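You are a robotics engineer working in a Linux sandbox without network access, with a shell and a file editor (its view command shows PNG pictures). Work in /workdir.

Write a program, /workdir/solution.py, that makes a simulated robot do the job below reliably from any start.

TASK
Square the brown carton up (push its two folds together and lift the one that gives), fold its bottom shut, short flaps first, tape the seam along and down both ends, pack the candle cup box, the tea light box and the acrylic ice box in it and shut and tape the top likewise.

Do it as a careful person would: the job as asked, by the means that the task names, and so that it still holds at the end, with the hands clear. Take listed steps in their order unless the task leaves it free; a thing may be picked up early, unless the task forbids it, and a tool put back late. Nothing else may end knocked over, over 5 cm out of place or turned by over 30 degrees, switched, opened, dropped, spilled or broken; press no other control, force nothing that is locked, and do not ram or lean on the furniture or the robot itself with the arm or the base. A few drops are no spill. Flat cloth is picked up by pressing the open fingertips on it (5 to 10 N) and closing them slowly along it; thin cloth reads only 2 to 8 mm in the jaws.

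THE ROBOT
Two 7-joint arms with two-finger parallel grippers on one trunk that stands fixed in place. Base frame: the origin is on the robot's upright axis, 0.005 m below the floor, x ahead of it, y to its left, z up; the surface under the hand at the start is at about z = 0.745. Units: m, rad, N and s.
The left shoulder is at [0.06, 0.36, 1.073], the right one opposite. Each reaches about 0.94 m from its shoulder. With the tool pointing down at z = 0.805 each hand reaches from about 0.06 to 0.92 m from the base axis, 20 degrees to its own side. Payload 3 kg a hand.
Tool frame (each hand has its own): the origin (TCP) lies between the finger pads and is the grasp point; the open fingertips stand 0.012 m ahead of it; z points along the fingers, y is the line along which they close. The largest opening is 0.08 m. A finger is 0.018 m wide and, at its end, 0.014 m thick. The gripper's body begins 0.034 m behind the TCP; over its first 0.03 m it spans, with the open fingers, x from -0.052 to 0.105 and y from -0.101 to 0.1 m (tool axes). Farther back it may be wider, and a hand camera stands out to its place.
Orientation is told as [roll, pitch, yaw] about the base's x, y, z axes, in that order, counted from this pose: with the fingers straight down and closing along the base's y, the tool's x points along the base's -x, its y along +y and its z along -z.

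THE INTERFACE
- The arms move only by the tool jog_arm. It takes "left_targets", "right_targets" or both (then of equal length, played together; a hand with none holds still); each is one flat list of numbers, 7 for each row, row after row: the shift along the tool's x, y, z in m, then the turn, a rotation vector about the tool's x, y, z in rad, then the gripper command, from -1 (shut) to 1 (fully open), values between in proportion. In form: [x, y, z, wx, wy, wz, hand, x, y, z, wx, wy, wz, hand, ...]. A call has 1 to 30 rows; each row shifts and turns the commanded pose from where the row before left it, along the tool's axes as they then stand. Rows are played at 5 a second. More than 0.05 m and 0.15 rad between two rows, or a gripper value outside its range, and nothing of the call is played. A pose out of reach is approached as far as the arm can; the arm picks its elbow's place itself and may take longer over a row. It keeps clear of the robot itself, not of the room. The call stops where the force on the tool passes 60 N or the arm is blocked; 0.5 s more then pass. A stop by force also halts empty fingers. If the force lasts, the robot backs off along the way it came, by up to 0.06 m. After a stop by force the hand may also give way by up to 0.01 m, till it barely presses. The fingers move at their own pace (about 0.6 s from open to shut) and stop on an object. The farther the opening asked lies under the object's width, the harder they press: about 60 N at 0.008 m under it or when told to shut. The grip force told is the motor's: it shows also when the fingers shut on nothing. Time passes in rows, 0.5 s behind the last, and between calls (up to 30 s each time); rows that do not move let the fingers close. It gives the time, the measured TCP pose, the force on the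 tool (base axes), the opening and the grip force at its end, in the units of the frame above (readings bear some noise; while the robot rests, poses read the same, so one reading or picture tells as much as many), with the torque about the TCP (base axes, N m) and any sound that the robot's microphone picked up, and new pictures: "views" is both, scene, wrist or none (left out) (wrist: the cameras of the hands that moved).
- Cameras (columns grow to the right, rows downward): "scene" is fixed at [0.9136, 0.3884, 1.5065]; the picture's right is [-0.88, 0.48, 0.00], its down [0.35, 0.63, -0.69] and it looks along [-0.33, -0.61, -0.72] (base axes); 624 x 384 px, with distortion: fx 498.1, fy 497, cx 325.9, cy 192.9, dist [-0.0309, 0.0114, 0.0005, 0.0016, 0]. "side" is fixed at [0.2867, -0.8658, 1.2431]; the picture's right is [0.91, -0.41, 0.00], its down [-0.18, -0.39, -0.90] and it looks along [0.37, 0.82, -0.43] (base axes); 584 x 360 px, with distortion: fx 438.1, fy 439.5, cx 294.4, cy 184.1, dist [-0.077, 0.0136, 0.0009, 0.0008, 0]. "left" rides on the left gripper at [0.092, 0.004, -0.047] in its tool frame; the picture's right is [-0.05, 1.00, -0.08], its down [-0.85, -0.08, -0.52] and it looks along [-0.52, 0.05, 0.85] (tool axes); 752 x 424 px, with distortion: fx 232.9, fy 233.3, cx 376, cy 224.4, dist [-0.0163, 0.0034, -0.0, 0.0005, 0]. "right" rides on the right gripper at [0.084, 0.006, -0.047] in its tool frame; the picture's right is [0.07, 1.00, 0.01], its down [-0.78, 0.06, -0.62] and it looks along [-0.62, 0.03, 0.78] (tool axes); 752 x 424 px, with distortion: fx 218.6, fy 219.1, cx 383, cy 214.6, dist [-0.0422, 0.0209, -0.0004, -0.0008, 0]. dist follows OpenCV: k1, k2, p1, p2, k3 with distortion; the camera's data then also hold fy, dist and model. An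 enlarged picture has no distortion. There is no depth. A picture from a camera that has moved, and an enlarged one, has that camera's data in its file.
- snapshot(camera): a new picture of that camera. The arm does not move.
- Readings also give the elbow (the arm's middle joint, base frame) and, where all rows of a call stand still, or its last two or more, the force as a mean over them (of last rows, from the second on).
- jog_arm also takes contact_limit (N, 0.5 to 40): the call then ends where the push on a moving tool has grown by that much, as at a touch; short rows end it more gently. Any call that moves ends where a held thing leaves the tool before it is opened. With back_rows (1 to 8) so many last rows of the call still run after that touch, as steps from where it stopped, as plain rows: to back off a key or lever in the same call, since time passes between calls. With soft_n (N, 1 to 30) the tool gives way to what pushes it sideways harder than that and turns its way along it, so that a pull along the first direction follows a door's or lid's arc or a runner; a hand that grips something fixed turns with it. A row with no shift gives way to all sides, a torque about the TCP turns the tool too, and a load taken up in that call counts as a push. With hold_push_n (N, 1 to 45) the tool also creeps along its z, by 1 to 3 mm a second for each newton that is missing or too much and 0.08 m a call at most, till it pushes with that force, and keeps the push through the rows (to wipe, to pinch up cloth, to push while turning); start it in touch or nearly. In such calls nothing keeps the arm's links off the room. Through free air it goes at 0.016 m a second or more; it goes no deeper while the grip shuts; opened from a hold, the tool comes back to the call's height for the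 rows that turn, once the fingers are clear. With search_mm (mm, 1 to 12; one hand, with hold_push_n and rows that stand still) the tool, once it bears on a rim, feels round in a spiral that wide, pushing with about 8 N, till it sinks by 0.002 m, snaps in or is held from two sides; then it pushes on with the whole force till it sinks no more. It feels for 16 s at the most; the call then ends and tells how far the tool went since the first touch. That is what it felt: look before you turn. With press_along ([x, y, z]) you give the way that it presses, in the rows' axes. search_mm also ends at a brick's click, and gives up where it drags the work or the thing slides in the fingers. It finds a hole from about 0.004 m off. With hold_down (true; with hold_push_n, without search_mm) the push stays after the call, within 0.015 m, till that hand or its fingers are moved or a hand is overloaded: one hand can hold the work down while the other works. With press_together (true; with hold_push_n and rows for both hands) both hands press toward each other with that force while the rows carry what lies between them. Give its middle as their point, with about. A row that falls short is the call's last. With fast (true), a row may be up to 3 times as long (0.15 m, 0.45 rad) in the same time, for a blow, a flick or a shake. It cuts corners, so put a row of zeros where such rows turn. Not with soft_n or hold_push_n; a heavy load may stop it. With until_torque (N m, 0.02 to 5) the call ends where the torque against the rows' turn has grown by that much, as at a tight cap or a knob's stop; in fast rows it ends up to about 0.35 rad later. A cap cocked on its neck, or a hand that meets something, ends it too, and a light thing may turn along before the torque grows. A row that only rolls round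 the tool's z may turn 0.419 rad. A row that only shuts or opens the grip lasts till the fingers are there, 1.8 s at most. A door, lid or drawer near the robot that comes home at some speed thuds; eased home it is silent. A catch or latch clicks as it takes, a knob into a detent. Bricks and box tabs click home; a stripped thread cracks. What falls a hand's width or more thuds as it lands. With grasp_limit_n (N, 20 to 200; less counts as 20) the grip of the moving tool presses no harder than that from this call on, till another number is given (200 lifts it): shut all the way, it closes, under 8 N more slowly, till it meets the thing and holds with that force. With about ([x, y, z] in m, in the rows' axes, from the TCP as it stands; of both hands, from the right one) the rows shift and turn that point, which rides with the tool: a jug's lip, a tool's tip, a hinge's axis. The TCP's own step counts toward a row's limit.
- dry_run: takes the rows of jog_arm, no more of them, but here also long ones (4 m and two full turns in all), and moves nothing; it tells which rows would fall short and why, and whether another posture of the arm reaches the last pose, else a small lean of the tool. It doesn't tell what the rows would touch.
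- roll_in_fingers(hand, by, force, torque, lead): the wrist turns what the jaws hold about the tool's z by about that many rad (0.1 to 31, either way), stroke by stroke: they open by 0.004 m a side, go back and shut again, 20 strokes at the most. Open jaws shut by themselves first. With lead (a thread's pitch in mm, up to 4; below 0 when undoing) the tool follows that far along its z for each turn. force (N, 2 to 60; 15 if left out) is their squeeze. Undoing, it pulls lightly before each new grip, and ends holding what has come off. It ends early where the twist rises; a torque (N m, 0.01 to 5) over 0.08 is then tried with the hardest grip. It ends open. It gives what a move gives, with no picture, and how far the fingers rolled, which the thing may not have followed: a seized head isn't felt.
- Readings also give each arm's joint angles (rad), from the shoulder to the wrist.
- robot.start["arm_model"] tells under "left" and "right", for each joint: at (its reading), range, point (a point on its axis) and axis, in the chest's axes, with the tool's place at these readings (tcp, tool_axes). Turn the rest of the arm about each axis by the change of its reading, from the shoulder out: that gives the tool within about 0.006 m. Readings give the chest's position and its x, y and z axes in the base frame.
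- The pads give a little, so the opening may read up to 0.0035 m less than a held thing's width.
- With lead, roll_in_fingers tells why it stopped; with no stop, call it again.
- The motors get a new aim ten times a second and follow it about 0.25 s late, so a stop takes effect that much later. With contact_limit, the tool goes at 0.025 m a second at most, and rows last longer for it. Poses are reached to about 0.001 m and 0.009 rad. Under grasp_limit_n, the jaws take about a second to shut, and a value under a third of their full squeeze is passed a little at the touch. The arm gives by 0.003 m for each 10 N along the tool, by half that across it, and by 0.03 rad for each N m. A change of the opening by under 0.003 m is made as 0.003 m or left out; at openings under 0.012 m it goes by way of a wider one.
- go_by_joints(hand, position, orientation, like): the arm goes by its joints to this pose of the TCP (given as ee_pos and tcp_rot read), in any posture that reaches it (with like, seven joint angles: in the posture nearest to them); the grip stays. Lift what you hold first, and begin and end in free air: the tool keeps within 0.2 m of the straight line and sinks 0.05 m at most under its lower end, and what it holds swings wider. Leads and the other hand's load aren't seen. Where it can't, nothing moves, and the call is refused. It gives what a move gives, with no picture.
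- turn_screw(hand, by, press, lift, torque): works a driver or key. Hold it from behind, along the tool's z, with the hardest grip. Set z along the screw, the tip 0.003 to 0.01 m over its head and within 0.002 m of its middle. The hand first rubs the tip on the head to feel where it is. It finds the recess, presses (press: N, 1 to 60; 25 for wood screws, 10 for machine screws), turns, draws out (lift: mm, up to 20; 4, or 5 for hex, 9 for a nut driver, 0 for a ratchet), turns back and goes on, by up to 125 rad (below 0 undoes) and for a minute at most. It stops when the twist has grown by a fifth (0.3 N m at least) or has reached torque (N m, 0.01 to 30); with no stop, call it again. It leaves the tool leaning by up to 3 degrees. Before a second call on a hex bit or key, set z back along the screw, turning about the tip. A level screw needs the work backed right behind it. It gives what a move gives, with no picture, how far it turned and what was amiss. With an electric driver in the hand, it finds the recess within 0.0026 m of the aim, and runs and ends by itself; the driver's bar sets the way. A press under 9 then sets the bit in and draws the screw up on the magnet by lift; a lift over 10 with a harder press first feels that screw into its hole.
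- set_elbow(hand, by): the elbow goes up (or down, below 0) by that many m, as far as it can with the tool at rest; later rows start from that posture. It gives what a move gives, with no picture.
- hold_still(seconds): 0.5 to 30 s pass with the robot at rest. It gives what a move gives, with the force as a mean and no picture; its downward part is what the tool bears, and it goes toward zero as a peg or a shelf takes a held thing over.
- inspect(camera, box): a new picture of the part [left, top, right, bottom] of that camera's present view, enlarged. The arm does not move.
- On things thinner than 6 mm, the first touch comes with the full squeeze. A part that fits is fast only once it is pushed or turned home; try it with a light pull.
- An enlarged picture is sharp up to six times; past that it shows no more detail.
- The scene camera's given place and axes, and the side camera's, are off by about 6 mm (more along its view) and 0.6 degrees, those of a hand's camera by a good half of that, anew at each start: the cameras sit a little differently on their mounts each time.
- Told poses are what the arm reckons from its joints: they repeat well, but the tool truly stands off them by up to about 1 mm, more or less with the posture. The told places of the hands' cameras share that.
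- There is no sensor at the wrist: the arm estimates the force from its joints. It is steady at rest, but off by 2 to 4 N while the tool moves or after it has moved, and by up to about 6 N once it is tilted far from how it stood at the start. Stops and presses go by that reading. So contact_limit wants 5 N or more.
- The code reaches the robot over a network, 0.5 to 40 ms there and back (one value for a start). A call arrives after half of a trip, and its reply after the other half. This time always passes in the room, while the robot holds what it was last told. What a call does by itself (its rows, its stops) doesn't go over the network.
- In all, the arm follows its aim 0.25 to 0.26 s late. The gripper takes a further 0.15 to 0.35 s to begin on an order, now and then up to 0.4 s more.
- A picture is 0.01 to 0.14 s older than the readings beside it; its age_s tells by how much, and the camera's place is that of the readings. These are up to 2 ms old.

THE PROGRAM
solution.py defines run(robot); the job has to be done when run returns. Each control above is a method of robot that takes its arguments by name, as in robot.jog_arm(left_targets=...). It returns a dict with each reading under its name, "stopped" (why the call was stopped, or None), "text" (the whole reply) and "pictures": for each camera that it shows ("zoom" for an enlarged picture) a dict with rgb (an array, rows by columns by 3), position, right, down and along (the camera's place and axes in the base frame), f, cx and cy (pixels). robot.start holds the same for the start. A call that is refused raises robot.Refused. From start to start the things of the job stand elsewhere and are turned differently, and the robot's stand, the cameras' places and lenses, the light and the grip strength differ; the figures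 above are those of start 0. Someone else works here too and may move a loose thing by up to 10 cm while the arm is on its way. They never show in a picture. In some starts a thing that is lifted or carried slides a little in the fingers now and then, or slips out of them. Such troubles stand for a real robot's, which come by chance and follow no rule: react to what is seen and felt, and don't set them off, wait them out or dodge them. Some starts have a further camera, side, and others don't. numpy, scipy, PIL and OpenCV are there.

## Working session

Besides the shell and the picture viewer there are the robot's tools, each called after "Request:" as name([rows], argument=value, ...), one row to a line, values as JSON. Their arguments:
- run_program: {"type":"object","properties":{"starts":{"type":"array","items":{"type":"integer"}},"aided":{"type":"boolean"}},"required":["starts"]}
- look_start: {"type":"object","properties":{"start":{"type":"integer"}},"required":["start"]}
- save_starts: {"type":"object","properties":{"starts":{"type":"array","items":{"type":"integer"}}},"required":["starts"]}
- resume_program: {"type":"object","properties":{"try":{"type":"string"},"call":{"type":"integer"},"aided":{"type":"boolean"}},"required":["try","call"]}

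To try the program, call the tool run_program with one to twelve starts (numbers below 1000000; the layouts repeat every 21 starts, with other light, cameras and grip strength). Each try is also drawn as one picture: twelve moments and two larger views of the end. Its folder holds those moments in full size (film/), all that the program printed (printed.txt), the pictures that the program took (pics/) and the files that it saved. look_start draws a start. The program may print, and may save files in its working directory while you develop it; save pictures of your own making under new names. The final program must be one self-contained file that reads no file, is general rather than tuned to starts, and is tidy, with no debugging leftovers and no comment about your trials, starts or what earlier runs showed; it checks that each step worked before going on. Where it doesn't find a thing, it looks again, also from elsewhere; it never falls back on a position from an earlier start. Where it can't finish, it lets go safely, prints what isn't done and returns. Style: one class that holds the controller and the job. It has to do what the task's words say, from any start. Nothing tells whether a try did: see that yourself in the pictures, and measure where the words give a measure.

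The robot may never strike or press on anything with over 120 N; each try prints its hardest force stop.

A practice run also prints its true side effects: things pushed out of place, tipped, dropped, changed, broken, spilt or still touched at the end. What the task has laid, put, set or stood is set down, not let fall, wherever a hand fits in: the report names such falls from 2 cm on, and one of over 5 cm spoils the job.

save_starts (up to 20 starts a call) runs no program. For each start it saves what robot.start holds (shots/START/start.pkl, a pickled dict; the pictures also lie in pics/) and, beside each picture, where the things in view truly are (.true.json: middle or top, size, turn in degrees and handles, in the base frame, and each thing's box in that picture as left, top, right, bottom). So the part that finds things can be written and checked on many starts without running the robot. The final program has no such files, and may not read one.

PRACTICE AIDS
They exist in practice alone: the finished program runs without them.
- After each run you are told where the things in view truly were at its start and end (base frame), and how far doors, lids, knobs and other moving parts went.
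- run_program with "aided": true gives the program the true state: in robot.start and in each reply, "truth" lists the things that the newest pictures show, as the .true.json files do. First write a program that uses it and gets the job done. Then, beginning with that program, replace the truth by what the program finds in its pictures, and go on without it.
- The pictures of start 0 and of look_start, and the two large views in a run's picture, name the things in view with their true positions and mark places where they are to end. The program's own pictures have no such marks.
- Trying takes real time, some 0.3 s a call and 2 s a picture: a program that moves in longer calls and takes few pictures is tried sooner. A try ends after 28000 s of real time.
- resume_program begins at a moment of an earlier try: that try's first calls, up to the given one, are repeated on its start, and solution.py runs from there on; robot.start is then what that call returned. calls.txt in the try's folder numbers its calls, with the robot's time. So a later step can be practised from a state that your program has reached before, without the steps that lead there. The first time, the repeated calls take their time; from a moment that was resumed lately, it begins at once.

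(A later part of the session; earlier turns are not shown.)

Request:
run_program(starts=[6,7,15,9,19,4], aided=true)

```text
start 6: the program ran to its end; ended at 379 s after 152 calls; force stops 0; side effects: none; picture: runs/078_start6/film.png
truly, at the start (base frame, m): brown carton middle [0.605, -0.138, 0.734], turned -36.0 degrees; candle cup box middle [0.533, 0.09, 0.753], turned 37.0 degrees; brown carton inside top [0.579, -0.174, 0.803], turned -36.0 degrees; tea light box middle [0.478, -0.012, 0.751], turned 136.0 degrees; acrylic ice box middle [0.624, 0.16, 0.752], turned 144.0 degrees; brown carton front bottom flap middle [0.555, -0.206, 0.734], turned to 0.0 degrees (shut 90.0, open 0.0); brown carton left bottom flap middle [0.535, -0.187, 0.741], turned to 0.0 degrees (shut 90.0, open 0.0); brown carton back bottom flap middle [0.664, -0.286, 0.743], turned to 0.0 degrees (shut 90.0, open 0.0); brown carton right bottom flap middle [0.689, -0.299, 0.737], turned to -0.0 degrees (shut 90.0, open 0.0); brown carton left wall middle [0.583, -0.121, 0.741], turned to 2.0 degrees (shut 90.0, open 0.0); brown carton left top flap middle [0.631, -0.056, 0.741], turned to 0.0 degrees (shut 90.0, open 0.0); brown carton back wall middle [0.714, -0.217, 0.743], turned to 178.0 degrees (shut 90.0, open 0.0); brown carton front top flap middle [0.655, -0.069, 0.734], turned to 0.0 degrees (shut 90.0, open 0.0); brown carton right wall middle [0.737, -0.233, 0.737], turned to 2.0 degrees (shut 90.0, open 0.0); leaflet middle [0.9, 0.114, 0.865], turned -67.0 degrees; brown carton back top flap middle [0.765, -0.148, 0.743], turned to 0.0 degrees (shut 90.0, open 0.0)
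truly, at the end (base frame, m): brown carton middle [0.615, -0.096, 0.734], turned -108.0 degrees; candle cup box middle [0.493, 0.156, 0.753], turned 36.0 degrees; brown carton inside top [0.573, -0.082, 0.803], turned -108.0 degrees; tea light box middle [0.325, 0.032, 0.751], turned 46.0 degrees; acrylic ice box middle [0.624, 0.16, 0.752], turned 144.0 degrees; door middle [0.614, 0.932, 0.992], turned to 0.0 degrees (shut 0.0, open 100.0)
truly, parts that move: brown carton front bottom flap turns from 90 (shut) to 0 (open) degrees: 0 at the start, 0 to 0 on the way, 0 at the end; brown carton left bottom flap turns from 90 (shut) to 0 (open) degrees: 0 at the start, 0 to 0.1 on the way, 0.1 at the end; brown carton back bottom flap turns from 90 (shut) to 0 (open) degrees: 0 at the start, 0 to 0.1 on the way, 0.1 at the end; brown carton right bottom flap turns from 90 (shut) to 0 (open) degrees: -0 at the start, -0 to -0 on the way, 0 at the end; brown carton left wall turns from 90 (shut) to 0 (open) degrees: 2 at the start, 2 to 86.5 on the way, 30.7 at the end; brown carton left top flap turns from 90 (shut) to 0 (open) degrees: 0 at the start, 0 to 0.1 on the way, 0.1 at the end; brown carton back wall turns from 90 (shut) to 0 (open) degrees: 178 at the start, 93.6 to 178 on the way, 149.3 at the end; brown carton front top flap turns from 90 (shut) to 0 (open) degrees: 0 at the start, 0 to 0 on the way, 0 at the end
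Stopped (the tape gun cannot be got at). Not done: squaring the carton up, and all that follows it.

start 7: the program ran to its end; ended at 346 s after 137 calls; force stops 0; side effects: none; picture: runs/078_start7/film.png
truly, at the start (base frame, m): brown carton middle [0.714, -0.282, 0.748], turned -66.0 degrees; candle cup box middle [0.505, -0.096, 0.767], turned 165.0 degrees; brown carton inside top [0.673, -0.299, 0.817], turned -66.0 degrees; tea light box middle [0.653, -0.095, 0.765], turned -59.0 degrees; acrylic ice box middle [0.788, -0.052, 0.766], turned 101.0 degrees; brown carton front bottom flap middle [0.636, -0.316, 0.748], turned to 0.0 degrees (shut 90.0, open 0.0); brown carton left bottom flap middle [0.628, -0.289, 0.754], turned to 0.0 degrees (shut 90.0, open 0.0); brown carton back bottom flap middle [0.689, -0.439, 0.757], turned to 0.0 degrees (shut 90.0, open 0.0); brown carton right bottom flap middle [0.704, -0.463, 0.751], turned to -0.0 degrees (shut 90.0, open 0.0); brown carton left wall middle [0.703, -0.256, 0.754], turned to 2.0 degrees (shut 90.0, open 0.0); brown carton back wall middle [0.767, -0.405, 0.757], turned to 178.0 degrees (shut 90.0, open 0.0); brown carton right wall middle [0.778, -0.431, 0.751], turned to 2.0 degrees (shut 90.0, open 0.0); brown carton left top flap middle [0.777, -0.224, 0.754], turned to 0.0 degrees (shut 90.0, open 0.0); brown carton front top flap middle [0.792, -0.248, 0.748], turned to 0.0 degrees (shut 90.0, open 0.0); brown carton back top flap middle [0.845, -0.371, 0.757], turned to 0.0 degrees (shut 90.0, open 0.0); brown carton right top flap middle [0.853, -0.398, 0.751], turned to -0.0 degrees (shut 90.0, open 0.0)
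truly, at the end (base frame, m): brown carton middle [0.65, -0.226, 0.748], turned -79.0 degrees; candle cup box middle [0.848, 0.1, 0.767], turned 135.0 degrees; brown carton inside top [0.606, -0.235, 0.817], turned -79.0 degrees; tea light box middle [0.698, 0.055, 0.765], turned -149.0 degrees; acrylic ice box middle [0.788, -0.052, 0.766], turned 101.0 degrees; brown carton back bottom flap middle [0.589, -0.357, 0.821], turned to 0.0 degrees (shut 90.0, open 0.0); brown carton right bottom flap middle [0.601, -0.393, 0.783], turned to -0.0 degrees (shut 90.0, open 0.0); brown carton back wall middle [0.673, -0.34, 0.821], turned to 149.2 degrees (shut 90.0, open 0.0); brown carton right wall middle [0.68, -0.377, 0.783], turned to 30.8 degrees (shut 90.0, open 0.0)
truly, parts that move: brown carton front bottom flap turns from 90 (shut) to 0 (open) degrees: 0 at the start, 0 to 0.2 on the way, 0.2 at the end; brown carton left bottom flap turns from 90 (shut) to 0 (open) degrees: 0 at the start, 0 to 0 on the way, 0 at the end; brown carton back bottom flap turns from 90 (shut) to 0 (open) degrees: 0 at the start, 0 to 0 on the way, 0 at the end; brown carton right bottom flap turns from 90 (shut) to 0 (open) degrees: -0 at the start, -0 to -0 on the way, -0 at the end; brown carton left wall turns from 90 (shut) to 0 (open) degrees: 2 at the start, 2 to 88.6 on the way, 30.8 at the end; brown carton back wall turns from 90 (shut) to 0 (open) degrees: 178 at the start, 91.4 to 178 on the way, 149.2 at the end; brown carton right wall turns from 90 (shut) to 0 (open) degrees: 2 at the start, 2 to 88.6 on the way, 30.8 at the end; brown carton left top flap turns from 90 (shut) to 0 (open) degrees: 0 at the start, 0 to 0 on the way, 0 at the end
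Stopped (a pose was out of reach). Not done: squaring the carton up, and all that follows it.

start 15: the program ran to its end; ended at 1409 s after 606 calls; force stops 0; side effects: none; picture: runs/078_start15/film.png
truly, at the start (base frame, m): brown carton middle [0.671, -0.304, 0.746], turned -30.0 degrees; candle cup box middle [0.533, -0.148, 0.765], turned 15.0 degrees; brown carton inside top [0.649, -0.342, 0.815], turned -30.0 degrees; tea light box middle [0.604, 0.04, 0.763], turned -58.0 degrees; acrylic ice box middle [0.772, -0.041, 0.764], turned 49.0 degrees; brown carton left bottom flap middle [0.607, -0.36, 0.752], turned to 0.0 degrees (shut 90.0, open 0.0); brown carton front bottom flap middle [0.629, -0.377, 0.746], turned to 0.0 degrees (shut 90.0, open 0.0); brown carton left wall middle [0.647, -0.29, 0.752], turned to 2.0 degrees (shut 90.0, open 0.0); brown carton back bottom flap middle [0.746, -0.445, 0.755], turned to 0.0 degrees (shut 90.0, open 0.0)
truly, at the end (base frame, m): brown carton middle [0.601, -0.151, 0.797], turned 180.0 degrees; door middle [0.687, 0.851, 1.003], turned to 0.0 degrees (shut 0.0, open 100.0); door lever middle [0.852, 0.614, 1.025], turned to -0.0 degrees (shut 0.0, open 40.0)
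truly, parts that move: brown carton left bottom flap turns from 90 (shut) to 0 (open) degrees: 0 at the start, -25 to 115.7 on the way, 89.7 at the end; brown carton front bottom flap turns from 90 (shut) to 0 (open) degrees: 0 at the start, -0.3 to 90.3 on the way, 90 at the end; brown carton left wall turns from 90 (shut) to 0 (open) degrees: 2 at the start, 2 to 135 on the way, 88.4 at the end; brown carton back bottom flap turns from 90 (shut) to 0 (open) degrees: 0 at the start, -24.2 to 90.3 on the way, 90 at the end; brown carton back wall turns from 90 (shut) to 0 (open) degrees: 178 at the start, 45 to 178 on the way, 91.6 at the end; brown carton left top flap turns from 90 (shut) to 0 (open) degrees: 0 at the start, -54.2 to 90.8 on the way, 89.7 at the end; brown carton front top flap turns from 90 (shut) to 0 (open) degrees: 0 at the start, -53.5 to 90.3 on the way, 90 at the end; brown carton back top flap turns from 90 (shut) to 0 (open) degrees: 0 at the start, -54.8 to 90 on the way, 90 at the end
Stopped (the carton is not to be seen). Not done: taping the top, and all that follows it.

start 9: the program ran to its end; ended at 718 s after 297 calls; force stops 0; side effects: none; picture: runs/078_start9/film.png
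truly, at the start (base frame, m): brown carton middle [0.708, -0.217, 0.737], turned -78.0 degrees; candle cup box middle [0.46, -0.111, 0.756], turned 132.0 degrees; brown carton inside top [0.665, -0.226, 0.806], turned -78.0 degrees; tea light box middle [0.517, -0.03, 0.754], turned -67.0 degrees; acrylic ice box middle [0.641, 0.012, 0.755], turned -65.0 degrees; brown carton front bottom flap middle [0.625, -0.234, 0.737], turned to 0.0 degrees (shut 90.0, open 0.0); brown carton back bottom flap middle [0.652, -0.366, 0.745], turned to 0.0 degrees (shut 90.0, open 0.0); brown carton left bottom flap middle [0.623, -0.206, 0.743], turned to 0.0 degrees (shut 90.0, open 0.0); brown carton right bottom flap middle [0.661, -0.392, 0.739], turned to -0.0 degrees (shut 90.0, open 0.0); leaflet middle [0.935, 0.012, 0.868], turned -41.0 degrees; brown carton left wall middle [0.703, -0.19, 0.743], turned to 2.0 degrees (shut 90.0, open 0.0); brown carton back wall middle [0.735, -0.349, 0.745], turned to 178.0 degrees (shut 90.0, open 0.0); brown carton right wall middle [0.741, -0.376, 0.739], turned to 2.0 degrees (shut 90.0, open 0.0); brown carton left top flap middle [0.782, -0.173, 0.743], turned to 0.0 degrees (shut 90.0, open 0.0)
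truly, at the end (base frame, m): brown carton middle [0.552, -0.074, 0.854], turned -170.0 degrees; candle cup box middle [0.401, -0.052, 0.756], turned 101.0 degrees; brown carton inside top [0.565, -0.142, 0.899], turned -170.0 degrees; tea light box middle [0.772, -0.287, 0.754], turned -67.0 degrees; acrylic ice box middle [0.685, 0.147, 0.755], turned -35.0 degrees; brown carton front bottom flap middle [0.559, -0.108, 0.905], turned to 90.3 degrees (shut 90.0, open 0.0); brown carton back bottom flap middle [0.568, -0.177, 0.905], turned to 90.3 degrees (shut 90.0, open 0.0); brown carton right bottom flap middle [0.502, -0.154, 0.901], turned to 90.0 degrees (shut 90.0, open 0.0); brown carton back wall middle [0.574, -0.211, 0.854], turned to 91.2 degrees (shut 90.0, open 0.0); brown carton right wall middle [0.468, -0.16, 0.854], turned to 88.8 degrees (shut 90.0, open 0.0); brown carton left bottom flap middle [0.625, -0.131, 0.901], turned to 90.0 degrees (shut 90.0, open 0.0); brown carton left wall middle [0.659, -0.125, 0.854], turned to 88.8 degrees (shut 90.0, open 0.0); brown carton front top flap middle [0.552, -0.074, 0.769], turned to 0.7 degrees (shut 90.0, open 0.0); brown carton back top flap middle [0.574, -0.21, 0.769], turned to 1.2 degrees (shut 90.0, open 0.0); brown carton right top flap middle [0.469, -0.159, 0.773], turned to 1.0 degrees (shut 90.0, open 0.0); brown carton left top flap middle [0.659, -0.125, 0.773], turned to -1.2 degrees (shut 90.0, open 0.0)
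truly, parts that move: brown carton front bottom flap turns from 90 (shut) to 0 (open) degrees: 0 at the start, -0.2 to 90.3 on the way, 90.3 at the end; brown carton back bottom flap turns from 90 (shut) to 0 (open) degrees: 0 at the start, -20.1 to 90.4 on the way, 90.3 at the end; brown carton left bottom flap turns from 90 (shut) to 0 (open) degrees: 0 at the start, -22.9 to 119 on the way, 90 at the end; brown carton right bottom flap turns from 90 (shut) to 0 (open) degrees: -0 at the start, -27.4 to 115.8 on the way, 90 at the end; brown carton left wall turns from 90 (shut) to 0 (open) degrees: 2 at the start, 2 to 134.5 on the way, 88.8 at the end; brown carton back wall turns from 90 (shut) to 0 (open) degrees: 178 at the start, 45.5 to 178 on the way, 91.2 at the end; brown carton right wall turns from 90 (shut) to 0 (open) degrees: 2 at the start, 2 to 134.5 on the way, 88.8 at the end; brown carton left top flap turns from 90 (shut) to 0 (open) degrees: 0 at the start, -1.4 to 0 on the way, -1.2 at the end
Stopped (a pose was out of reach). Not done: taping the bottom, and all that follows it.

start 19: the program ran to its end; ended at 361 s after 141 calls; force stops 0; side effects: none; picture: runs/078_start19/film.png
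truly, at the start (base frame, m): brown carton middle [0.398, -0.128, 0.735], turned -89.0 degrees; candle cup box middle [0.542, 0.036, 0.754], turned 70.0 degrees; brown carton inside top [0.353, -0.129, 0.804], turned -89.0 degrees; tea light box middle [0.46, 0.14, 0.752], turned -47.0 degrees; acrylic ice box middle [0.694, 0.088, 0.753], turned -102.0 degrees; brown carton back top flap middle [0.486, -0.261, 0.743], turned to 0.0 degrees (shut 90.0, open 0.0); brown carton back wall middle [0.4, -0.263, 0.743], turned to 178.0 degrees (shut 90.0, open 0.0); brown carton back bottom flap middle [0.315, -0.265, 0.743], turned to 0.0 degrees (shut 90.0, open 0.0); brown carton front top flap middle [0.483, -0.127, 0.735], turned to 0.0 degrees (shut 90.0, open 0.0); brown carton left top flap middle [0.478, -0.099, 0.741], turned to 0.0 degrees (shut 90.0, open 0.0); brown carton left wall middle [0.397, -0.101, 0.741], turned to 2.0 degrees (shut 90.0, open 0.0); red tape gun middle [0.479, -0.524, 0.762], turned -55.0 degrees; leaflet middle [0.794, -0.275, 0.866], turned -107.0 degrees; brown carton front bottom flap middle [0.313, -0.13, 0.735], turned to 0.0 degrees (shut 90.0, open 0.0); brown carton left bottom flap middle [0.316, -0.102, 0.741], turned to 0.0 degrees (shut 90.0, open 0.0)
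truly, at the end (base frame, m): brown carton middle [0.466, -0.016, 0.735], turned -87.0 degrees; candle cup box middle [0.839, 0.098, 0.754], turned -20.0 degrees; brown carton inside top [0.422, -0.019, 0.804], turned -87.0 degrees; tea light box middle [0.308, -0.458, 0.752], turned -77.0 degrees; acrylic ice box middle [0.694, 0.088, 0.753], turned -102.0 degrees; red tape gun middle [0.479, -0.524, 0.762], turned -55.0 degrees
truly, parts that move: brown carton back top flap turns from 90 (shut) to 0 (open) degrees: 0 at the start, 0 to 0.1 on the way, 0.1 at the end; brown carton back wall turns from 90 (shut) to 0 (open) degrees: 178 at the start, 178 to 178 on the way, 178 at the end; brown carton back bottom flap turns from 90 (shut) to 0 (open) degrees: 0 at the start, 0 to 0 on the way, 0 at the end; brown carton front top flap turns from 90 (shut) to 0 (open) degrees: 0 at the start, 0 to 0 on the way, 0 at the end; brown carton left top flap turns from 90 (shut) to 0 (open) degrees: 0 at the start, 0 to 0 on the way, 0 at the end; brown carton left wall turns from 90 (shut) to 0 (open) degrees: 2 at the start, 2 to 2 on the way, 2 at the end; brown carton front bottom flap turns from 90 (shut) to 0 (open) degrees: 0 at the start, 0 to 0.1 on the way, 0.1 at the end; brown carton left bottom flap turns from 90 (shut) to 0 (open) degrees: 0 at the start, 0 to 0 on the way, 0 at the end
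Stopped (the carton stays flat). Not done: squaring the carton up, and all that follows it.

start 4: the program ran to its end; ended at 1285 s after 535 calls; force stops 0; side effects: none; picture: runs/078_start4/film.png
truly, at the start (base frame, m): brown carton middle [0.67, -0.178, 0.747], turned -64.0 degrees; candle cup box middle [0.432, 0.028, 0.766], turned 99.0 degrees; brown carton inside top [0.63, -0.197, 0.816], turned -64.0 degrees; tea light box middle [0.557, 0.047, 0.764], turned -57.0 degrees; acrylic ice box middle [0.694, 0.132, 0.765], turned -83.0 degrees; brown carton back bottom flap middle [0.653, -0.336, 0.755], turned to 0.0 degrees (shut 90.0, open 0.0); brown carton front bottom flap middle [0.594, -0.215, 0.747], turned to 0.0 degrees (shut 90.0, open 0.0); brown carton right bottom flap middle [0.669, -0.359, 0.749], turned to -0.0 degrees (shut 90.0, open 0.0); brown carton left bottom flap middle [0.585, -0.189, 0.753], turned to 0.0 degrees (shut 90.0, open 0.0); brown carton back wall middle [0.73, -0.299, 0.755], turned to 178.0 degrees (shut 90.0, open 0.0); brown carton right wall middle [0.742, -0.324, 0.749], turned to 2.0 degrees (shut 90.0, open 0.0); brown carton left wall middle [0.658, -0.153, 0.753], turned to 2.0 degrees (shut 90.0, open 0.0); brown carton back top flap middle [0.806, -0.261, 0.755], turned to 0.0 degrees (shut 90.0, open 0.0); brown carton right top flap middle [0.815, -0.288, 0.749], turned to -0.0 degrees (shut 90.0, open 0.0); brown carton left top flap middle [0.731, -0.117, 0.753], turned to 0.0 degrees (shut 90.0, open 0.0); brown carton front top flap middle [0.747, -0.14, 0.747], turned to 0.0 degrees (shut 90.0, open 0.0)
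truly, at the end (base frame, m): brown carton middle [0.582, -0.1, 0.797], turned -180.0 degrees; brown carton inside top [0.582, -0.031, 0.753], turned -180.0 degrees; door lever middle [0.808, 0.718, 1.025], turned to -0.0 degrees (shut 0.0, open 40.0)
truly, parts that move: brown carton back bottom flap turns from 90 (shut) to 0 (open) degrees: 0 at the start, -25.4 to 90.3 on the way, 90 at the end; brown carton front bottom flap turns from 90 (shut) to 0 (open) degrees: 0 at the start, -0.4 to 90.2 on the way, 90 at the end; brown carton right bottom flap turns from 90 (shut) to 0 (open) degrees: -0 at the start, -28.1 to 110.5 on the way, 89.6 at the end; brown carton left bottom flap turns from 90 (shut) to 0 (open) degrees: 0 at the start, -23 to 118.5 on the way, 89.6 at the end; brown carton back wall turns from 90 (shut) to 0 (open) degrees: 178 at the start, 45.5 to 178 on the way, 91.3 at the end; brown carton right wall turns from 90 (shut) to 0 (open) degrees: 2 at the start, 2 to 134.5 on the way, 88.7 at the end; brown carton left wall turns from 90 (shut) to 0 (open) degrees: 2 at the start, 2 to 134.4 on the way, 88.7 at the end; brown carton back top flap turns from 90 (shut) to 0 (open) degrees: 0 at the start, -53.9 to 90 on the way, 90 at the end
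The carton is packed, shut and taped.
```

```bash
cd /workdir && cat dev/sum.sh dev/lg.sh; dev/sum.sh 078 | cut -c1-260
```

```text
#!/bin/bash
# usage: sum.sh run
for d in /workdir/runs/$1_start*; do echo "# $(basename $d) $(grep '^==' $d/log.txt | tail -1) | $(tail -1 $d/printed.txt | cut -c1-90)"; awk '/^==/{s=$4+1} /trouble:/{n=$1} /^TROUBLE/{print "  step " s " call " n ": " substr($0,9,230)}' $d/log.txt | sed 's/require:[0-9]* < //; s/:[0-9][0-9][0-9]*//g'; done
#!/bin/bash
# usage: lg.sh run_startN from to [width]
awk -v a=$2 -v b=$3 '{n=$1; if(n=="==")n=$2; gsub(/[][]/,"",n)} n+0>=a && n+0<=b' /workdir/runs/$1/log.txt | sed 's/; the commanded pose.*//; s/, approached as far as the arm can//; s/ (1 is at the shoulder)//g; s/  */ /g; s/ T \[.*//' | cut -c1-${4:-220}
# 078_start15 == 471 step 27 fold_last_flap t=1139 | Stopped (the carton is not to be seen). Not done: taping the top, and all that follows it.
  step 28 call 543: find < find_carton < tape the carton is not to be seen
  step 28 call 583: feel < tape_seam < tape the roller does not meet the carton
  step 28 call 603: find < find_carton the carton is not to be seen
# 078_start19 == 46 step 2 make_room_to_open t=136 | Stopped (the carton stays flat). Not done: squaring the carton up, and all that follows it
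  step 3 call 80: open_up the carton stays flat
  step 3 call 109: open_up the carton stays flat
  step 3 call 138: open_up the carton stays flat
# 078_start4 == 535 step 30 home t=1285 | The carton is packed, shut and taped.
  step 2 call 35: approach < take < clear_away < make_room < make_room_to_open the tea light box has been moved
# 078_start6 == 86 step 3 open_up t=229 | Stopped (the tape gun cannot be got at). Not done: squaring the carton up, and all that fo
  step 2 call 19: approach < take < clear_away < make_room < make_room_to_open the candle cup box has been moved
  step 4 call 130: within_grasp < clear_away < fetch_gun the tape gun cannot be got at
  step 4 call 140: within_grasp < clear_away < fetch_gun the tape gun cannot be got at
  step 4 call 149: within_grasp < clear_away < fetch_gun the tape gun cannot be got at
# 078_start7 == 110 step 4 fetch_gun t=279 | Stopped (a pose was out of reach). Not done: squaring the carton up, and all that follows 
  step 5 call 114: approach < stand_up the carton has been moved
  step 5 call 124: follow < stand_up a pose was out of reach
  step 5 call 134: follow < stand_up a pose was out of reach
# 078_start9 == 208 step 11 make_room_to_tape t=537 | Stopped (a pose was out of reach). Not done: taping the bottom, and all that follows it.
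  step 12 call 275: find < find_carton < tape the carton is not to be seen
  step 12 call 294: follow < travel < find < find_carton < bring_carton < restore_carton a pose was out of reach
```

```bash
cd /workdir && cat src/c_look.py src/d_plan.py src/e_handle.py
```

```text
    # ------------------------------------------------------------------ looking

    def look(self, hands=HANDS):
        self.settle(hands, views="wrist")
        return [view_of(self.reading["pictures"][hand], self.mounts[hand]) for hand in hands]

    def look_round(self, offset):
        views = []
        for x, y, z, inward, tilt in SURVEY:
            self.move({hand: (offset + [x, y * SIDE[hand], z], lean(-heading(-inward * SIDE[hand]), tilt), OPEN)
                       for hand in HANDS})
            views += self.look()
        self.home(*HANDS)
        return views

    def spot(self, views, item, within, yaws, height=0.0):
        """A thing as the views bear it out best, and the share of its edges that show. A box may lie on either face,
        on the table or on the flat carton; a carton that is not yet squared may stand at any angle."""
        trials = laid(item, self.table) if item.name in BOXES else [changed(item)]
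        if item.name in BOXES and not height and self.carton.lying:
            trials += laid(item, self.table + 3 * BOARD)
        if item.name == "carton" and item.angle != FLAT and not self.squared:
            trials += [changed(item, angle=float(angle)) for angle in range(3, 60 if item.lying else 115, 13)]
        found = [(locate(views, trial, within, yaws, height=height), trial) for trial in trials]
        return max(found, key=lambda entry: entry[0] + 0.04 * (entry is found[0]))[::-1]

    def make_out(self, views):
        """Finds the things of the job anywhere ahead. Returns the names of those that do not show."""
        middle, self.table = np.array([0.65, -0.05, 0.0]), TABLE
        found = [self.spot(views, thing(name, middle), 0.55, np.arange(0, 180, 6), 0.012) for name in BOXES]
        self.table = np.median([box.middle[2] - box.size[2] / 2 for box, _ in found])
        flat = thing("carton", middle + UP * (self.table + BOARD), lying=True, angle=FLAT, folds=np.zeros(4), lower_fold=0)
        found += [self.spot(views, item, 0.6, np.arange(-180, 180, 3))
                  for item in (thing("tape gun", middle + UP * (self.table + 0.029)), flat)]
        *self.boxes, self.gun, self.carton = map(first, found)
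        return [item.name for item, support in found if support < 0.27]

    def survey(self):
        """Finds the things, the table's height and edges, and how the hands' cameras truly sit."""
        for offset in (Y * -0.06, X * 0.03 - Y * 0.15):
            views = self.look_round(offset)
            missing = self.make_out(views)
            if not missing:
                break
        require(not missing, "not to be seen: " + ", ".join(missing))
        things = [*self.boxes, self.gun, self.carton]
        rise = self.touch_table(things) - self.table
        self.table += rise
        for item in things:
            item.middle[2] = self.table + item.size[2] / 2 if item.name in BOXES else item.middle[2] + rise
        errors = [(mount, "error", step) for mount in self.mounts.values() for step in np.diag([0.003] * 3 + [0.006] * 3)]
        fit(views, things, errors + [knob for item in things for knob in knobs_of(item)])
        self.leaflet = thing("leaflet", [0.8, -0.05, self.table])
        if locate(views, self.leaflet, 0.5, np.arange(-180, 20, 2), tries=10) < 0.45:
            self.leaflet = None
        self.table_edges = table_edges(views, self.table, np.array([item.middle for item in [*things, self.leaflet] if item]))
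        if self.leaflet:
            self.table_edges.append(short_of_wall(self.leaflet, self.table_edges))
        self.gun_home = changed(self.gun)

    def touch_table(self, things):
        """Feels for the table's height at a bare spot among the things."""
        blocks = blocks_of(things)
        spots = np.random.default_rng(0).dirichlet([0.5] * len(things), 300) @ [item.middle for item in things]
        spots[:, 2] = self.table + 0.012
        ways = [(hand, spot, lean(heading(yaw), 0)) for spot in spots for hand in HANDS for yaw in (135, 180, 225)]
        hand, spot, axes = max(ways, key=lambda way: min(clearance(arm_points(*way, SHUT)[:12], blocks), 0.04,
                                                         0.97 - strain(*way)) - 0.03 * way[1][0])
        self.travel({hand: (spot + UP * 0.025, axes, jaws(0.014))})
        require(not self.move({hand: (spot - UP * 0.02,)}, speed=0.012, contact_limit=6), "the table is not where it seems")
        height = self.pose(hand)[0][2] - 0.0123
        self.home(hand)
        return height

    def vantage(self, hand, target, swing):
        """A pose from which a hand's camera has a clear view of a place."""
        out = heading(bearing(shoulder(hand) - target) - swing * SIDE[hand])
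        for away in (0.2, 0.14, 0.08, 0.02):
            pose = np.r_[(target + out * away)[:2], self.table + 0.33], lean(out, 150 * away - 15), OPEN
            if pose[0][0] > 0.3 and strain(hand, *pose[:2]) < 0.97:
                break
        return pose

    def find(self, item):
        """Looks where a thing is now, from a second place if need be. Returns the views that show it."""
        hands = sorted(HANDS, key=lambda hand: np.linalg.norm(shoulder(hand) - item.middle))
        if item is not self.carton or item.lying:
            hands.pop()
            self.make_way(*hands)
        for swing, within in ((15, 0.14), (45, 0.25)):
            self.travel({hand: self.vantage(hand, item.middle, swing) for hand in hands})
            views = self.look(hands)
            seen, support = self.spot(views, item, within, item.yaw + np.arange(-90, 90, 3))
            self.log("found", seen, support)
            if support > (0.35 if item is self.carton else 0.5) - 0.08 * near(seen, item, 0.03, 10):
                vars(item).update(vars(seen))
                return views
        raise RuntimeError("the %s is not to be seen" % item.name)

    def approach(self, item, goals):
        """Travels to poses close by a thing, and makes sure that it has not been moved meanwhile."""
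        self.travel(goals)
        views, there, elsewhere = self.look(list(goals)), changed(item), changed(item)
        support = fit(views, [there], knobs_of(there))
        gain = locate(views, elsewhere, 0.12, item.yaw + np.arange(-30, 31, 3)) - support
        seen = elsewhere if gain > 0.12 else there
        self.log("approach", item, there, elsewhere, gain, support)
        require(near(seen, item, 0.008 if support > 0.33 else 0.02, 6), "the %s has been moved" % item.name)

    def find_carton(self):
        """Looks at the standing carton, and at how far each of its upper flaps is folded."""
        views = self.find(self.carton)
        for index in (1, 3, 0, 2):
            self.carton.folds[index] = seen_fold(views, self.carton, index)
        fit(views, [self.carton], knobs_of(self.carton))
        self.log("carton", views)

    # ------------------------------------------------------------------ planning

    def on_table(self, points):
        """How far each point lies inside the table's edges."""
        return np.min([1 + 0 * points @ X] + [offset - points @ normal for normal, offset in self.table_edges], axis=0)

    def standing(self, place, yaw, shut, folds=0.0):
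        """The squared carton as it would stand on its flaps' tips or on its shut bottom."""
        middle = np.r_[place[:2], self.table + (TO_SHUT_FACE if shut else TO_FLAP_TIPS)]
        return thing("carton", middle, yaw, lying=False, angle=90.0, folds=np.full(4, folds), lower_fold=90 * shut)

    def work_at(self, yaw, long, states):
        """The hands' outermost stages round a carton at the origin, and the room that this work takes up.
        Each state tells whether the carton stands on its shut bottom, and whether its upper end is being closed."""
        stages, items = [], []
        for shut, closing in states:
            carton = self.standing(np.zeros(2), yaw, shut, -55.0 * shut)
            stages += [{"left": on_flap(*flap, 12)} for flap in swivelling(carton, carton.middle, -90)[::3]]
            items += [changed(carton, yaw=yaw + by) for by in (0, 30, 60)]
            if shut:
                stages += [bending(held_flaps(carton, long), *stage) for stage in ((107, 0.08), (55, 0))]
            elif long:
                stages += [clasping(carton, *stage) for stage in ((0, 0, -0.03), (0.06, 60, 0), (0.06, 120, 0), (-0.048, 180, -0.03))]
            if closing:
                guns = [rolling(carton, *place) for place in TAPE_CORNERS if long]
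                stages += [pushing(carton, sides(carton, long), *stage) for stage in ((-62, 0.05), (-25, 0))]
                stages += [trapping(carton, fold, 0) for fold in (carton.folds[1], 60) if not long]
                stages += [{"right": (gun.middle, gun.frame @ DOWN)} for gun in guns]
                items += guns
        return stages, taken_up(stages, items)

    def plan_work(self):
        """Chooses where the carton is to stand, and its yaws for work on the long and on the short flaps."""
        places, options = level_grid(X * 0.56, 10, 0.016).reshape(-1, 3), {True: [], False: []}
        states = (False, True), (True, False), (True, True)
        for long, yaw in ((True, 0), (True, 5), (True, 10), (False, -100), (False, -90), (False, -80)):
            stages, points = self.work_at(yaw, long, states[::2])
            leaflet, gun = (clearance(points + places[:, None], blocks_of([item])) for item in (self.leaflet, self.gun))
            cost = risk(reach_to_spare(stages, places), leaflet, self.on_table(places) - 0.11) + 0.1 * risk(gun.clip(0))
            options[long].append((cost + 0.004 * abs(wrap(yaw, 90)) + 0.5 * length(places - X * 0.56), yaw))
        best = sum(np.min([*map(first, choices)], axis=0) for choices in options.values()).argmin()
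        yaws = {long: min(choices, key=lambda choice: choice[0][best])[1] for long, choices in options.items()}
        ahead, whole = (np.concatenate([self.work_at(yaw, long, part)[1] for long, yaw in yaws.items()]) + places[best]
                        for part in (states[:2], states[::2]))
        self.work = SimpleNamespace(place=places[best], yaws=yaws, room_ahead=ahead, whole_room=whole,
                                    tall=self.standing(places[best], yaws[True], False, 45.0),
                                    splayed=self.standing(places[best], yaws[False], True, -55.0),
                                    gun=self.within_grasp(self.gun, [self.leaflet]))
        self.log("work")

    def plan_opening(self):
        """Chooses where the flat carton is to be opened. Returns it there, and the room that squaring it up takes."""
        flat, fixed, options = self.carton, blocks_of([self.leaflet, self.gun]), []
        shifts = level_grid(self.work.place - flat.middle * [1, 1, 0], 10, 0.02).reshape(-1, 3)
        for by in range(-100, 101, 10):
            turned = changed(flat, yaw=flat.yaw + by)
            stages, ways = [opening(turned, *stage) for stage in OPENING[::3]], raising(changed(turned, angle=35), 0.02)
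            points = taken_up(stages + [dict(ways)], [turned])
            ends = flat.middle + heading(turned.yaw) * [[-0.095], [0.2]] + shifts[:, None]
            cost = risk(reach_to_spare(stages, shifts) - 0.01, most_room(ways, shifts, fixed) - 0.01,
                        clearance(points + shifts[:, None], fixed),
                        self.on_table(flat.middle + shifts) - 0.08, self.on_table(ends).min(axis=1) - 0.03)
            options += [(effort, changed(turned, middle=flat.middle + shift), points + shift)
                        for effort, shift in zip(cost + 0.7 * length(shifts) + 0.001 * abs(by), shifts) if effort < 3]
        least = min(clearance(outline(flat), fixed), 0.01) - 0.003
        standing = [self.standing(self.work.place, yaw, True) for yaw in range(0, 180, 15)]
        for _, goal, points in sorted(options, key=first):
            if clearance(taken_up([], between(flat, goal)), fixed) > least:
                return goal, np.concatenate([points, taken_up([], between(flat, goal) + standing)])
        raise RuntimeError("there is no room to open the carton")

    def others(self, *items):
        names = [item.name for item in items]
        return [other for other in (self.leaflet, self.gun, self.carton, *self.boxes) if other and other.name not in names]

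    def free_grips(self, item, pitches=PITCHES):
        return [way for way in grips(item, pitches) if room(*way, blocks_of(self.others(item))) > 0.002]

    def shifts_on_table(self, item, cells, cell):
        """The shifts that leave a thing safely on the table, and its outline after each."""
        shifts = level_grid(0 * X, cells, cell).reshape(-1, 3)
        rims = outline(item) + shifts[:, None]
        safe = self.on_table(rims).min(axis=1) > (-0.03 if item is self.gun else 0.005)
        safe &= length((item.middle + shifts)[:, :2]) < 1.05
        return shifts[safe], rims[safe]

    def within_grasp(self, item, others):
        """The thing at the nearest place that it can slide to among the others, and where it is good to grip."""
        (shifts, rims), solid = self.shifts_on_table(item, 30, 0.01), blocks_of(others)
        least = min(clearance(outline(item), solid), 0.006) - 0.002
        cost = risk(most_room(grips(item, PITCHES), shifts, solid) - 0.003) + 0.5 * length(shifts)
        ways = [way for way in tows(item) + presses(item) if room(*way, solid) > -0.005]
        cost += 0.2 * risk(most_room(ways or presses(item), shifts, solid).clip(0))
        cost += np.any([clearance(rims - shifts[:, None] * share, solid) < least for share in np.arange(0, 1, 0.1)], axis=0)
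        require(cost.min(initial=1) < 1, "the %s cannot be got at" % item.name)
        return changed(item, middle=item.middle + shifts[cost.argmin()])

    def uncovering(self, item):
        """The least shift of the squared carton that leaves room to grip a thing, or None."""
        carton, solid = self.carton, blocks_of(self.others(self.carton))
        shifts = self.shifts_on_table(changed(carton, folds=np.zeros(4)), 14, 0.015)[0]
        freed = np.max([np.minimum(room(hand, pose, blocks_of(self.others(item, carton))),
                                   clearance(arm_points(hand, *pose) - shifts[:, None], bulk(carton)) - 0.008)
                        for hand, pose in grips(item, PITCHES)], axis=0)
        points = taken_up([shifting(carton)], [carton])
        passing = np.min([clearance(points + shifts[:, None] * share, solid) for share in np.linspace(0.2, 1, 5)], axis=0)
        cost = risk(freed - 0.002, passing, reach_to_spare([shifting(carton)], shifts)) + 0.5 * length(shifts)
        return shifts[cost.argmin()] if cost.min() < 1 else None

    def moves_ahead(self, item, shifts):
        """How often a thing would have to be moved again before it is used, for each shift of these."""
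        work, fixed = self.work, [self.leaflet, self.work.gun if item.name in BOXES else None]
        upright = most_room(grips(item, PACKING.get(item.name, [0])[-1:]), shifts, blocks_of([work.splayed, *fixed]))
        hidden = [most_room(grips(item, PITCHES), shifts, blocks_of([carton, *fixed])) < 0.015 for carton in (work.tall, work.splayed)]
        return sum(hidden) + (np.minimum(self.apart(item, shifts, work.room_ahead), upright) < 0.015)

    def apart(self, item, shifts, busy):
        return clearance(busy[busy[:, 2] < self.table + 0.08] - shifts[:, None], blocks_of([item]))

    def free_spot(self, item, busy, pitches):
        """The thing at a place that it can be lifted to and gripped at again. That is clear of the busy points or,
        failing this, near the middle, where the other hand can take it on."""
        others, options = self.others(item), []
        solid, loose = blocks_of(others), blocks_of([other for other in others if other.name in (*BOXES, "tape gun")])
        for by in range(-90, 91, 30):
            turned = changed(item, yaw=item.yaw + by)
            if item.name in BOXES:
                turned.middle = np.r_[item.middle[:2], self.table + item.size[2] / 2]
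            shifts, rims = self.shifts_on_table(turned, 40, 0.015)
            cost = risk(clearance(rims, solid) - 0.005, clearance(rims, loose) - 0.03, self.on_table(rims).min(axis=1) + 0.01)
            shifts, cost = shifts[cost < 1], cost[cost < 1]
            cost += risk(most_room([(hand, carried(pose, item, turned)) for hand, pose in self.free_grips(item)], shifts, solid) - 0.003)
            shifts, cost = shifts[cost < 1], cost[cost < 1]
            margins = self.apart(turned, shifts, busy) - 0.012, most_room(grips(turned, pitches), shifts, solid) - 0.005
            effort = np.where(np.min(margins, axis=0) > 0, risk(*margins) + 0.5 * (length(shifts) + self.moves_ahead(turned, shifts)),
                              6 + 5 * length(item.middle + shifts - self.work.place)) + cost + 0.0003 * abs(by)
            options += [(value, changed(turned, middle=turned.middle + shift)) for value, shift in zip(effort, shifts)]
        require(options, "there is no room for the " + item.name)
        waiting = [box for box in self.boxes if box is not item and clearance(busy, blocks_of([box])) < 0.012]
        return leaving_room([option for option in options if option[0] < 6] or [min(options, key=first)], len(waiting))

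    # ------------------------------------------------------------------ handling things

    def tow(self, hand, pose, item, steps):
        require(self.move({hand: pose}, speed=0.05, contact_limit=8), "the fingers met something beside the " + item.name)
        self.close_on(hand, item)
        self.follow({hand: [carried(pose[:2], item, step) for step in steps]}, speed=0.07, spin=0.4)
        self.settle([hand], pose[2])

    def drag(self, hand, pose, item, steps):
        self.move({hand: raised(pose, 0.006)}, speed=0.08)
        require(not self.move({hand: raised(pose, -0.012)}, speed=0.012, contact_limit=6),
                "the fingers do not meet the " + item.name)
        self.follow({hand: [carried(self.aim[hand], item, step) for step in steps[:1] * 5 + steps]}, speed=0.07, spin=0.4,
                    hold_push_n=7 if item.name in BOXES else 16, press_along=(-UP @ pose[1]).tolist())
        self.aim[hand] = self.pose(hand)

    def way_to_slide(self, steps, blocks):
        """The hand, its pose and the means that bring a thing through these steps most easily."""
        item = steps[0]
        return min([(*way, self.tow) for way in tows(item)] + [(*way, self.drag) for way in presses(item)],
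                   key=lambda way: max(toil(way[0], carried(way[1], item, step), blocks) for step in steps))

    def slide(self, item, goal):
        """Draws a thing over the table to a goal, by its handle or under the pressing fingertips."""
        steps, blocks = between(item, goal), blocks_of(self.others(item))
        hand, pose, draw = self.way_to_slide(steps, blocks)
        least = min(room(hand, carried(pose, item, step), blocks) for step in steps)
        require(least > (-0.04 if self.carton.lying else -0.01), "the %s cannot be got at" % item.name)
        self.make_way(hand)
        self.approach(item, {hand: raised(pose, 0.05)})
        draw(hand, pose, item, steps)
        self.log("slid")
        self.shift([hand], UP * 0.04, speed=0.1)
        item.middle, item.yaw = goal.middle, goal.yaw
        self.find(item)

    def take(self, item, goals, pitches=PITCHES):
        """Grips a thing in the way that suits both its place and one of its goals, and lifts it. Returns that goal."""
        blocks = blocks_of(self.others(item))
        _, hand, pose, goal = min([(toil(hand, pose, blocks) + toil(hand, carried(pose, item, goal), blocks), hand, pose, goal)
                                   for hand, pose in grips(item, pitches) for goal in goals], key=first)
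        self.make_way(hand)
        self.approach(item, {hand: raised(pose, 0.05)})
        require(self.move({hand: pose}, speed=0.05, contact_limit=8), "the fingers met something beside the " + item.name)
        self.close_on(hand, item)
        position, axes = self.pose(hand)
        offset = axes.T @ (item.middle - position) * [1, 0, 1]
        self.load = SimpleNamespace(hand=hand, item=item, offset=offset, axes=pose[1].T @ axes_of(item))
        self.shift([hand], UP * 0.06, speed=0.08)
        self.check_load()
        return goal

    def close_on(self, hand, item):
        """Grips the gun with full force. A box, whichever face it lies on, is squeezed no more than it can spring back."""
        if item is self.gun:
            return self.follow({hand: [(None, None, SHUT)] * 6}, grasp_limit_n=200)
        for box in laid(item, item.middle[2] - item.size[2] / 2):
            self.follow({hand: [(None, None, jaws(box.size[1] - 0.003))] * 6}, grasp_limit_n=20)
            if self.squeezes(hand):
                return vars(item).update(vars(box))

    def squeezes(self, hand):
        return self.reading[hand + "_finger_force"] > 3

    def load_width(self):
        return HANDLE if self.load.item is self.gun else self.load.item.size[1]

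    def has_load(self):
        return abs(self.gap(self.load.hand) - self.load_width()) < 0.005 and self.squeezes(self.load.hand)

    def check_load(self):
        require(self.has_load(), "the %s is not in the fingers" % self.load.item.name)

    def look_at_load(self, hand, droops=(0,)):
        """Sees with a hand's camera how the held thing sits between the fingers, where it may have drooped by such angles."""
        load, views, found = self.load, self.look([hand]), []
        self.check_load()
        position, axes = self.pose(load.hand)
        for droop in droops:
            seen = changed(load.item, middle=position + axes @ load.offset, frame=axes @ load.axes, yaw=0.0, pitch=droop)
            knobs = [(seen, "middle", seen.frame[:, axis] * 0.004) for axis in (0, 2)] + [(seen, "pitch", 5.0)]
            found.append((fit(views, [seen], knobs, span=40), seen))
        support, seen = max(found, key=first)
        self.log("load", seen, support)
        if support > 0.35:
            load.offset, load.axes = axes.T @ (seen.middle - position), axes.T @ axes_of(seen)

    def holding(self, goal):
        """The pose of the hand that brings the held thing to a goal."""
        axes = axes_of(goal) @ self.load.axes.T
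        return goal.middle - axes @ self.load.offset, axes

    def set_down(self, goal, over=0.02):
        """Lowers the held thing to a goal, feeling its way from so high over it, and lets it go."""
        hand, item = self.load.hand, self.load.item
        self.travel({hand: raised(self.holding(goal), over + 0.04)})
        self.look_at_load(hand)
        pose = self.holding(goal)
        self.move({hand: raised(pose, over + 0.03)}, {hand: raised(pose, over)}, speed=0.08)
        self.follow({hand: [raised(pose, height) for height in np.linspace(0.006, -0.002, 5)]}, speed=0.05, contact_limit=7)
        self.log("lowered", self.pose(hand)[0] - pose[0])
        self.check_load()
        require(self.pose(hand)[0][2] - pose[0][2] < 0.008, "the %s does not go down" % item.name)
        self.settle([hand], jaws(self.load_width() + 0.009), grasp_limit_n=200)
        item.middle, item.yaw, self.load = goal.middle, goal.yaw, None
        self.withdraw([hand], 0.035, speed=0.05)
        self.shift([hand], UP * over)

    def clear_away(self, item, busy, pitches=PITCHES):
        """Brings a thing out of the busy points' way and to where it can be gripped."""
        self.find(item)
        for _ in range(6):
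            if self.free_grips(item, pitches) and clearance(busy, blocks_of([item])) > 0.008:
                return
            if self.free_grips(item):
                self.set_down(self.take(item, [self.free_spot(item, busy, pitches)]))
            elif self.squared and (shift := self.uncovering(item)) is not None:
                self.bring_carton(self.carton.middle + shift)
                self.find(item)
            else:
                self.slide(item, self.within_grasp(item, self.others(item)))
        raise RuntimeError("the %s stays in the way" % item.name)

    def make_room(self, busy):
        """Clears the boxes from the busy points, first those that are free to grip."""
        boxes = [box for box in self.boxes if clearance(busy, blocks_of([box])) < 0.012]
        while boxes:
            boxes.sort(key=lambda box: not self.free_grips(box))
            self.clear_away(boxes.pop(0), busy)

    def way_of_gun(self):
        """The room that it takes to draw the tape gun within reach past the half open carton."""
        gun, fixed = self.gun, [self.leaflet, changed(self.work.flat, angle=35.0)]
        if most_room(grips(gun, PITCHES), 0, blocks_of([self.leaflet])) > 0.002:
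            return taken_up([dict(grips(gun, PITCHES))], [])
        steps = between(gun, self.within_grasp(gun, fixed))
        hand, pose, _ = self.way_to_slide(steps, blocks_of(fixed))
        return taken_up([{hand: carried(pose, gun, step)} for step in steps], steps)

    def make_room_to_open(self):
        self.plan_work()
        self.work.flat, busy = self.plan_opening()
        self.make_room(np.r_[busy, self.way_of_gun()])
        if clearance(self.work.place[None] + UP * self.gun.middle[2], blocks_of([self.gun])) < 0.15:
            self.clear_away(self.gun, busy)

    def fetch_gun(self):
        """Draws the tape gun within reach while the carton still lies low under the forearm."""
        if not self.free_grips(self.gun):
            self.clear_away(self.gun, taken_up([dict(raising(self.carton, 0.04))], []))
        self.work.gun = self.gun

    def make_room_to_tape(self):
        self.make_room(np.r_[self.work.room_ahead, taken_up([dict(grips(self.gun, PITCHES))], [])])

    def put_gun_back(self):
        gun, home = self.gun, self.gun_home
        self.find(gun)
        if near(gun, home, 0.02, 12):
            return
        if self.free_grips(gun) and self.free_grips(home):
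            self.set_down(self.take(gun, [home]))
        else:
            self.slide(gun, home)
        require(near(gun, home, 0.035, 22), "the tape gun is not in its place")
```

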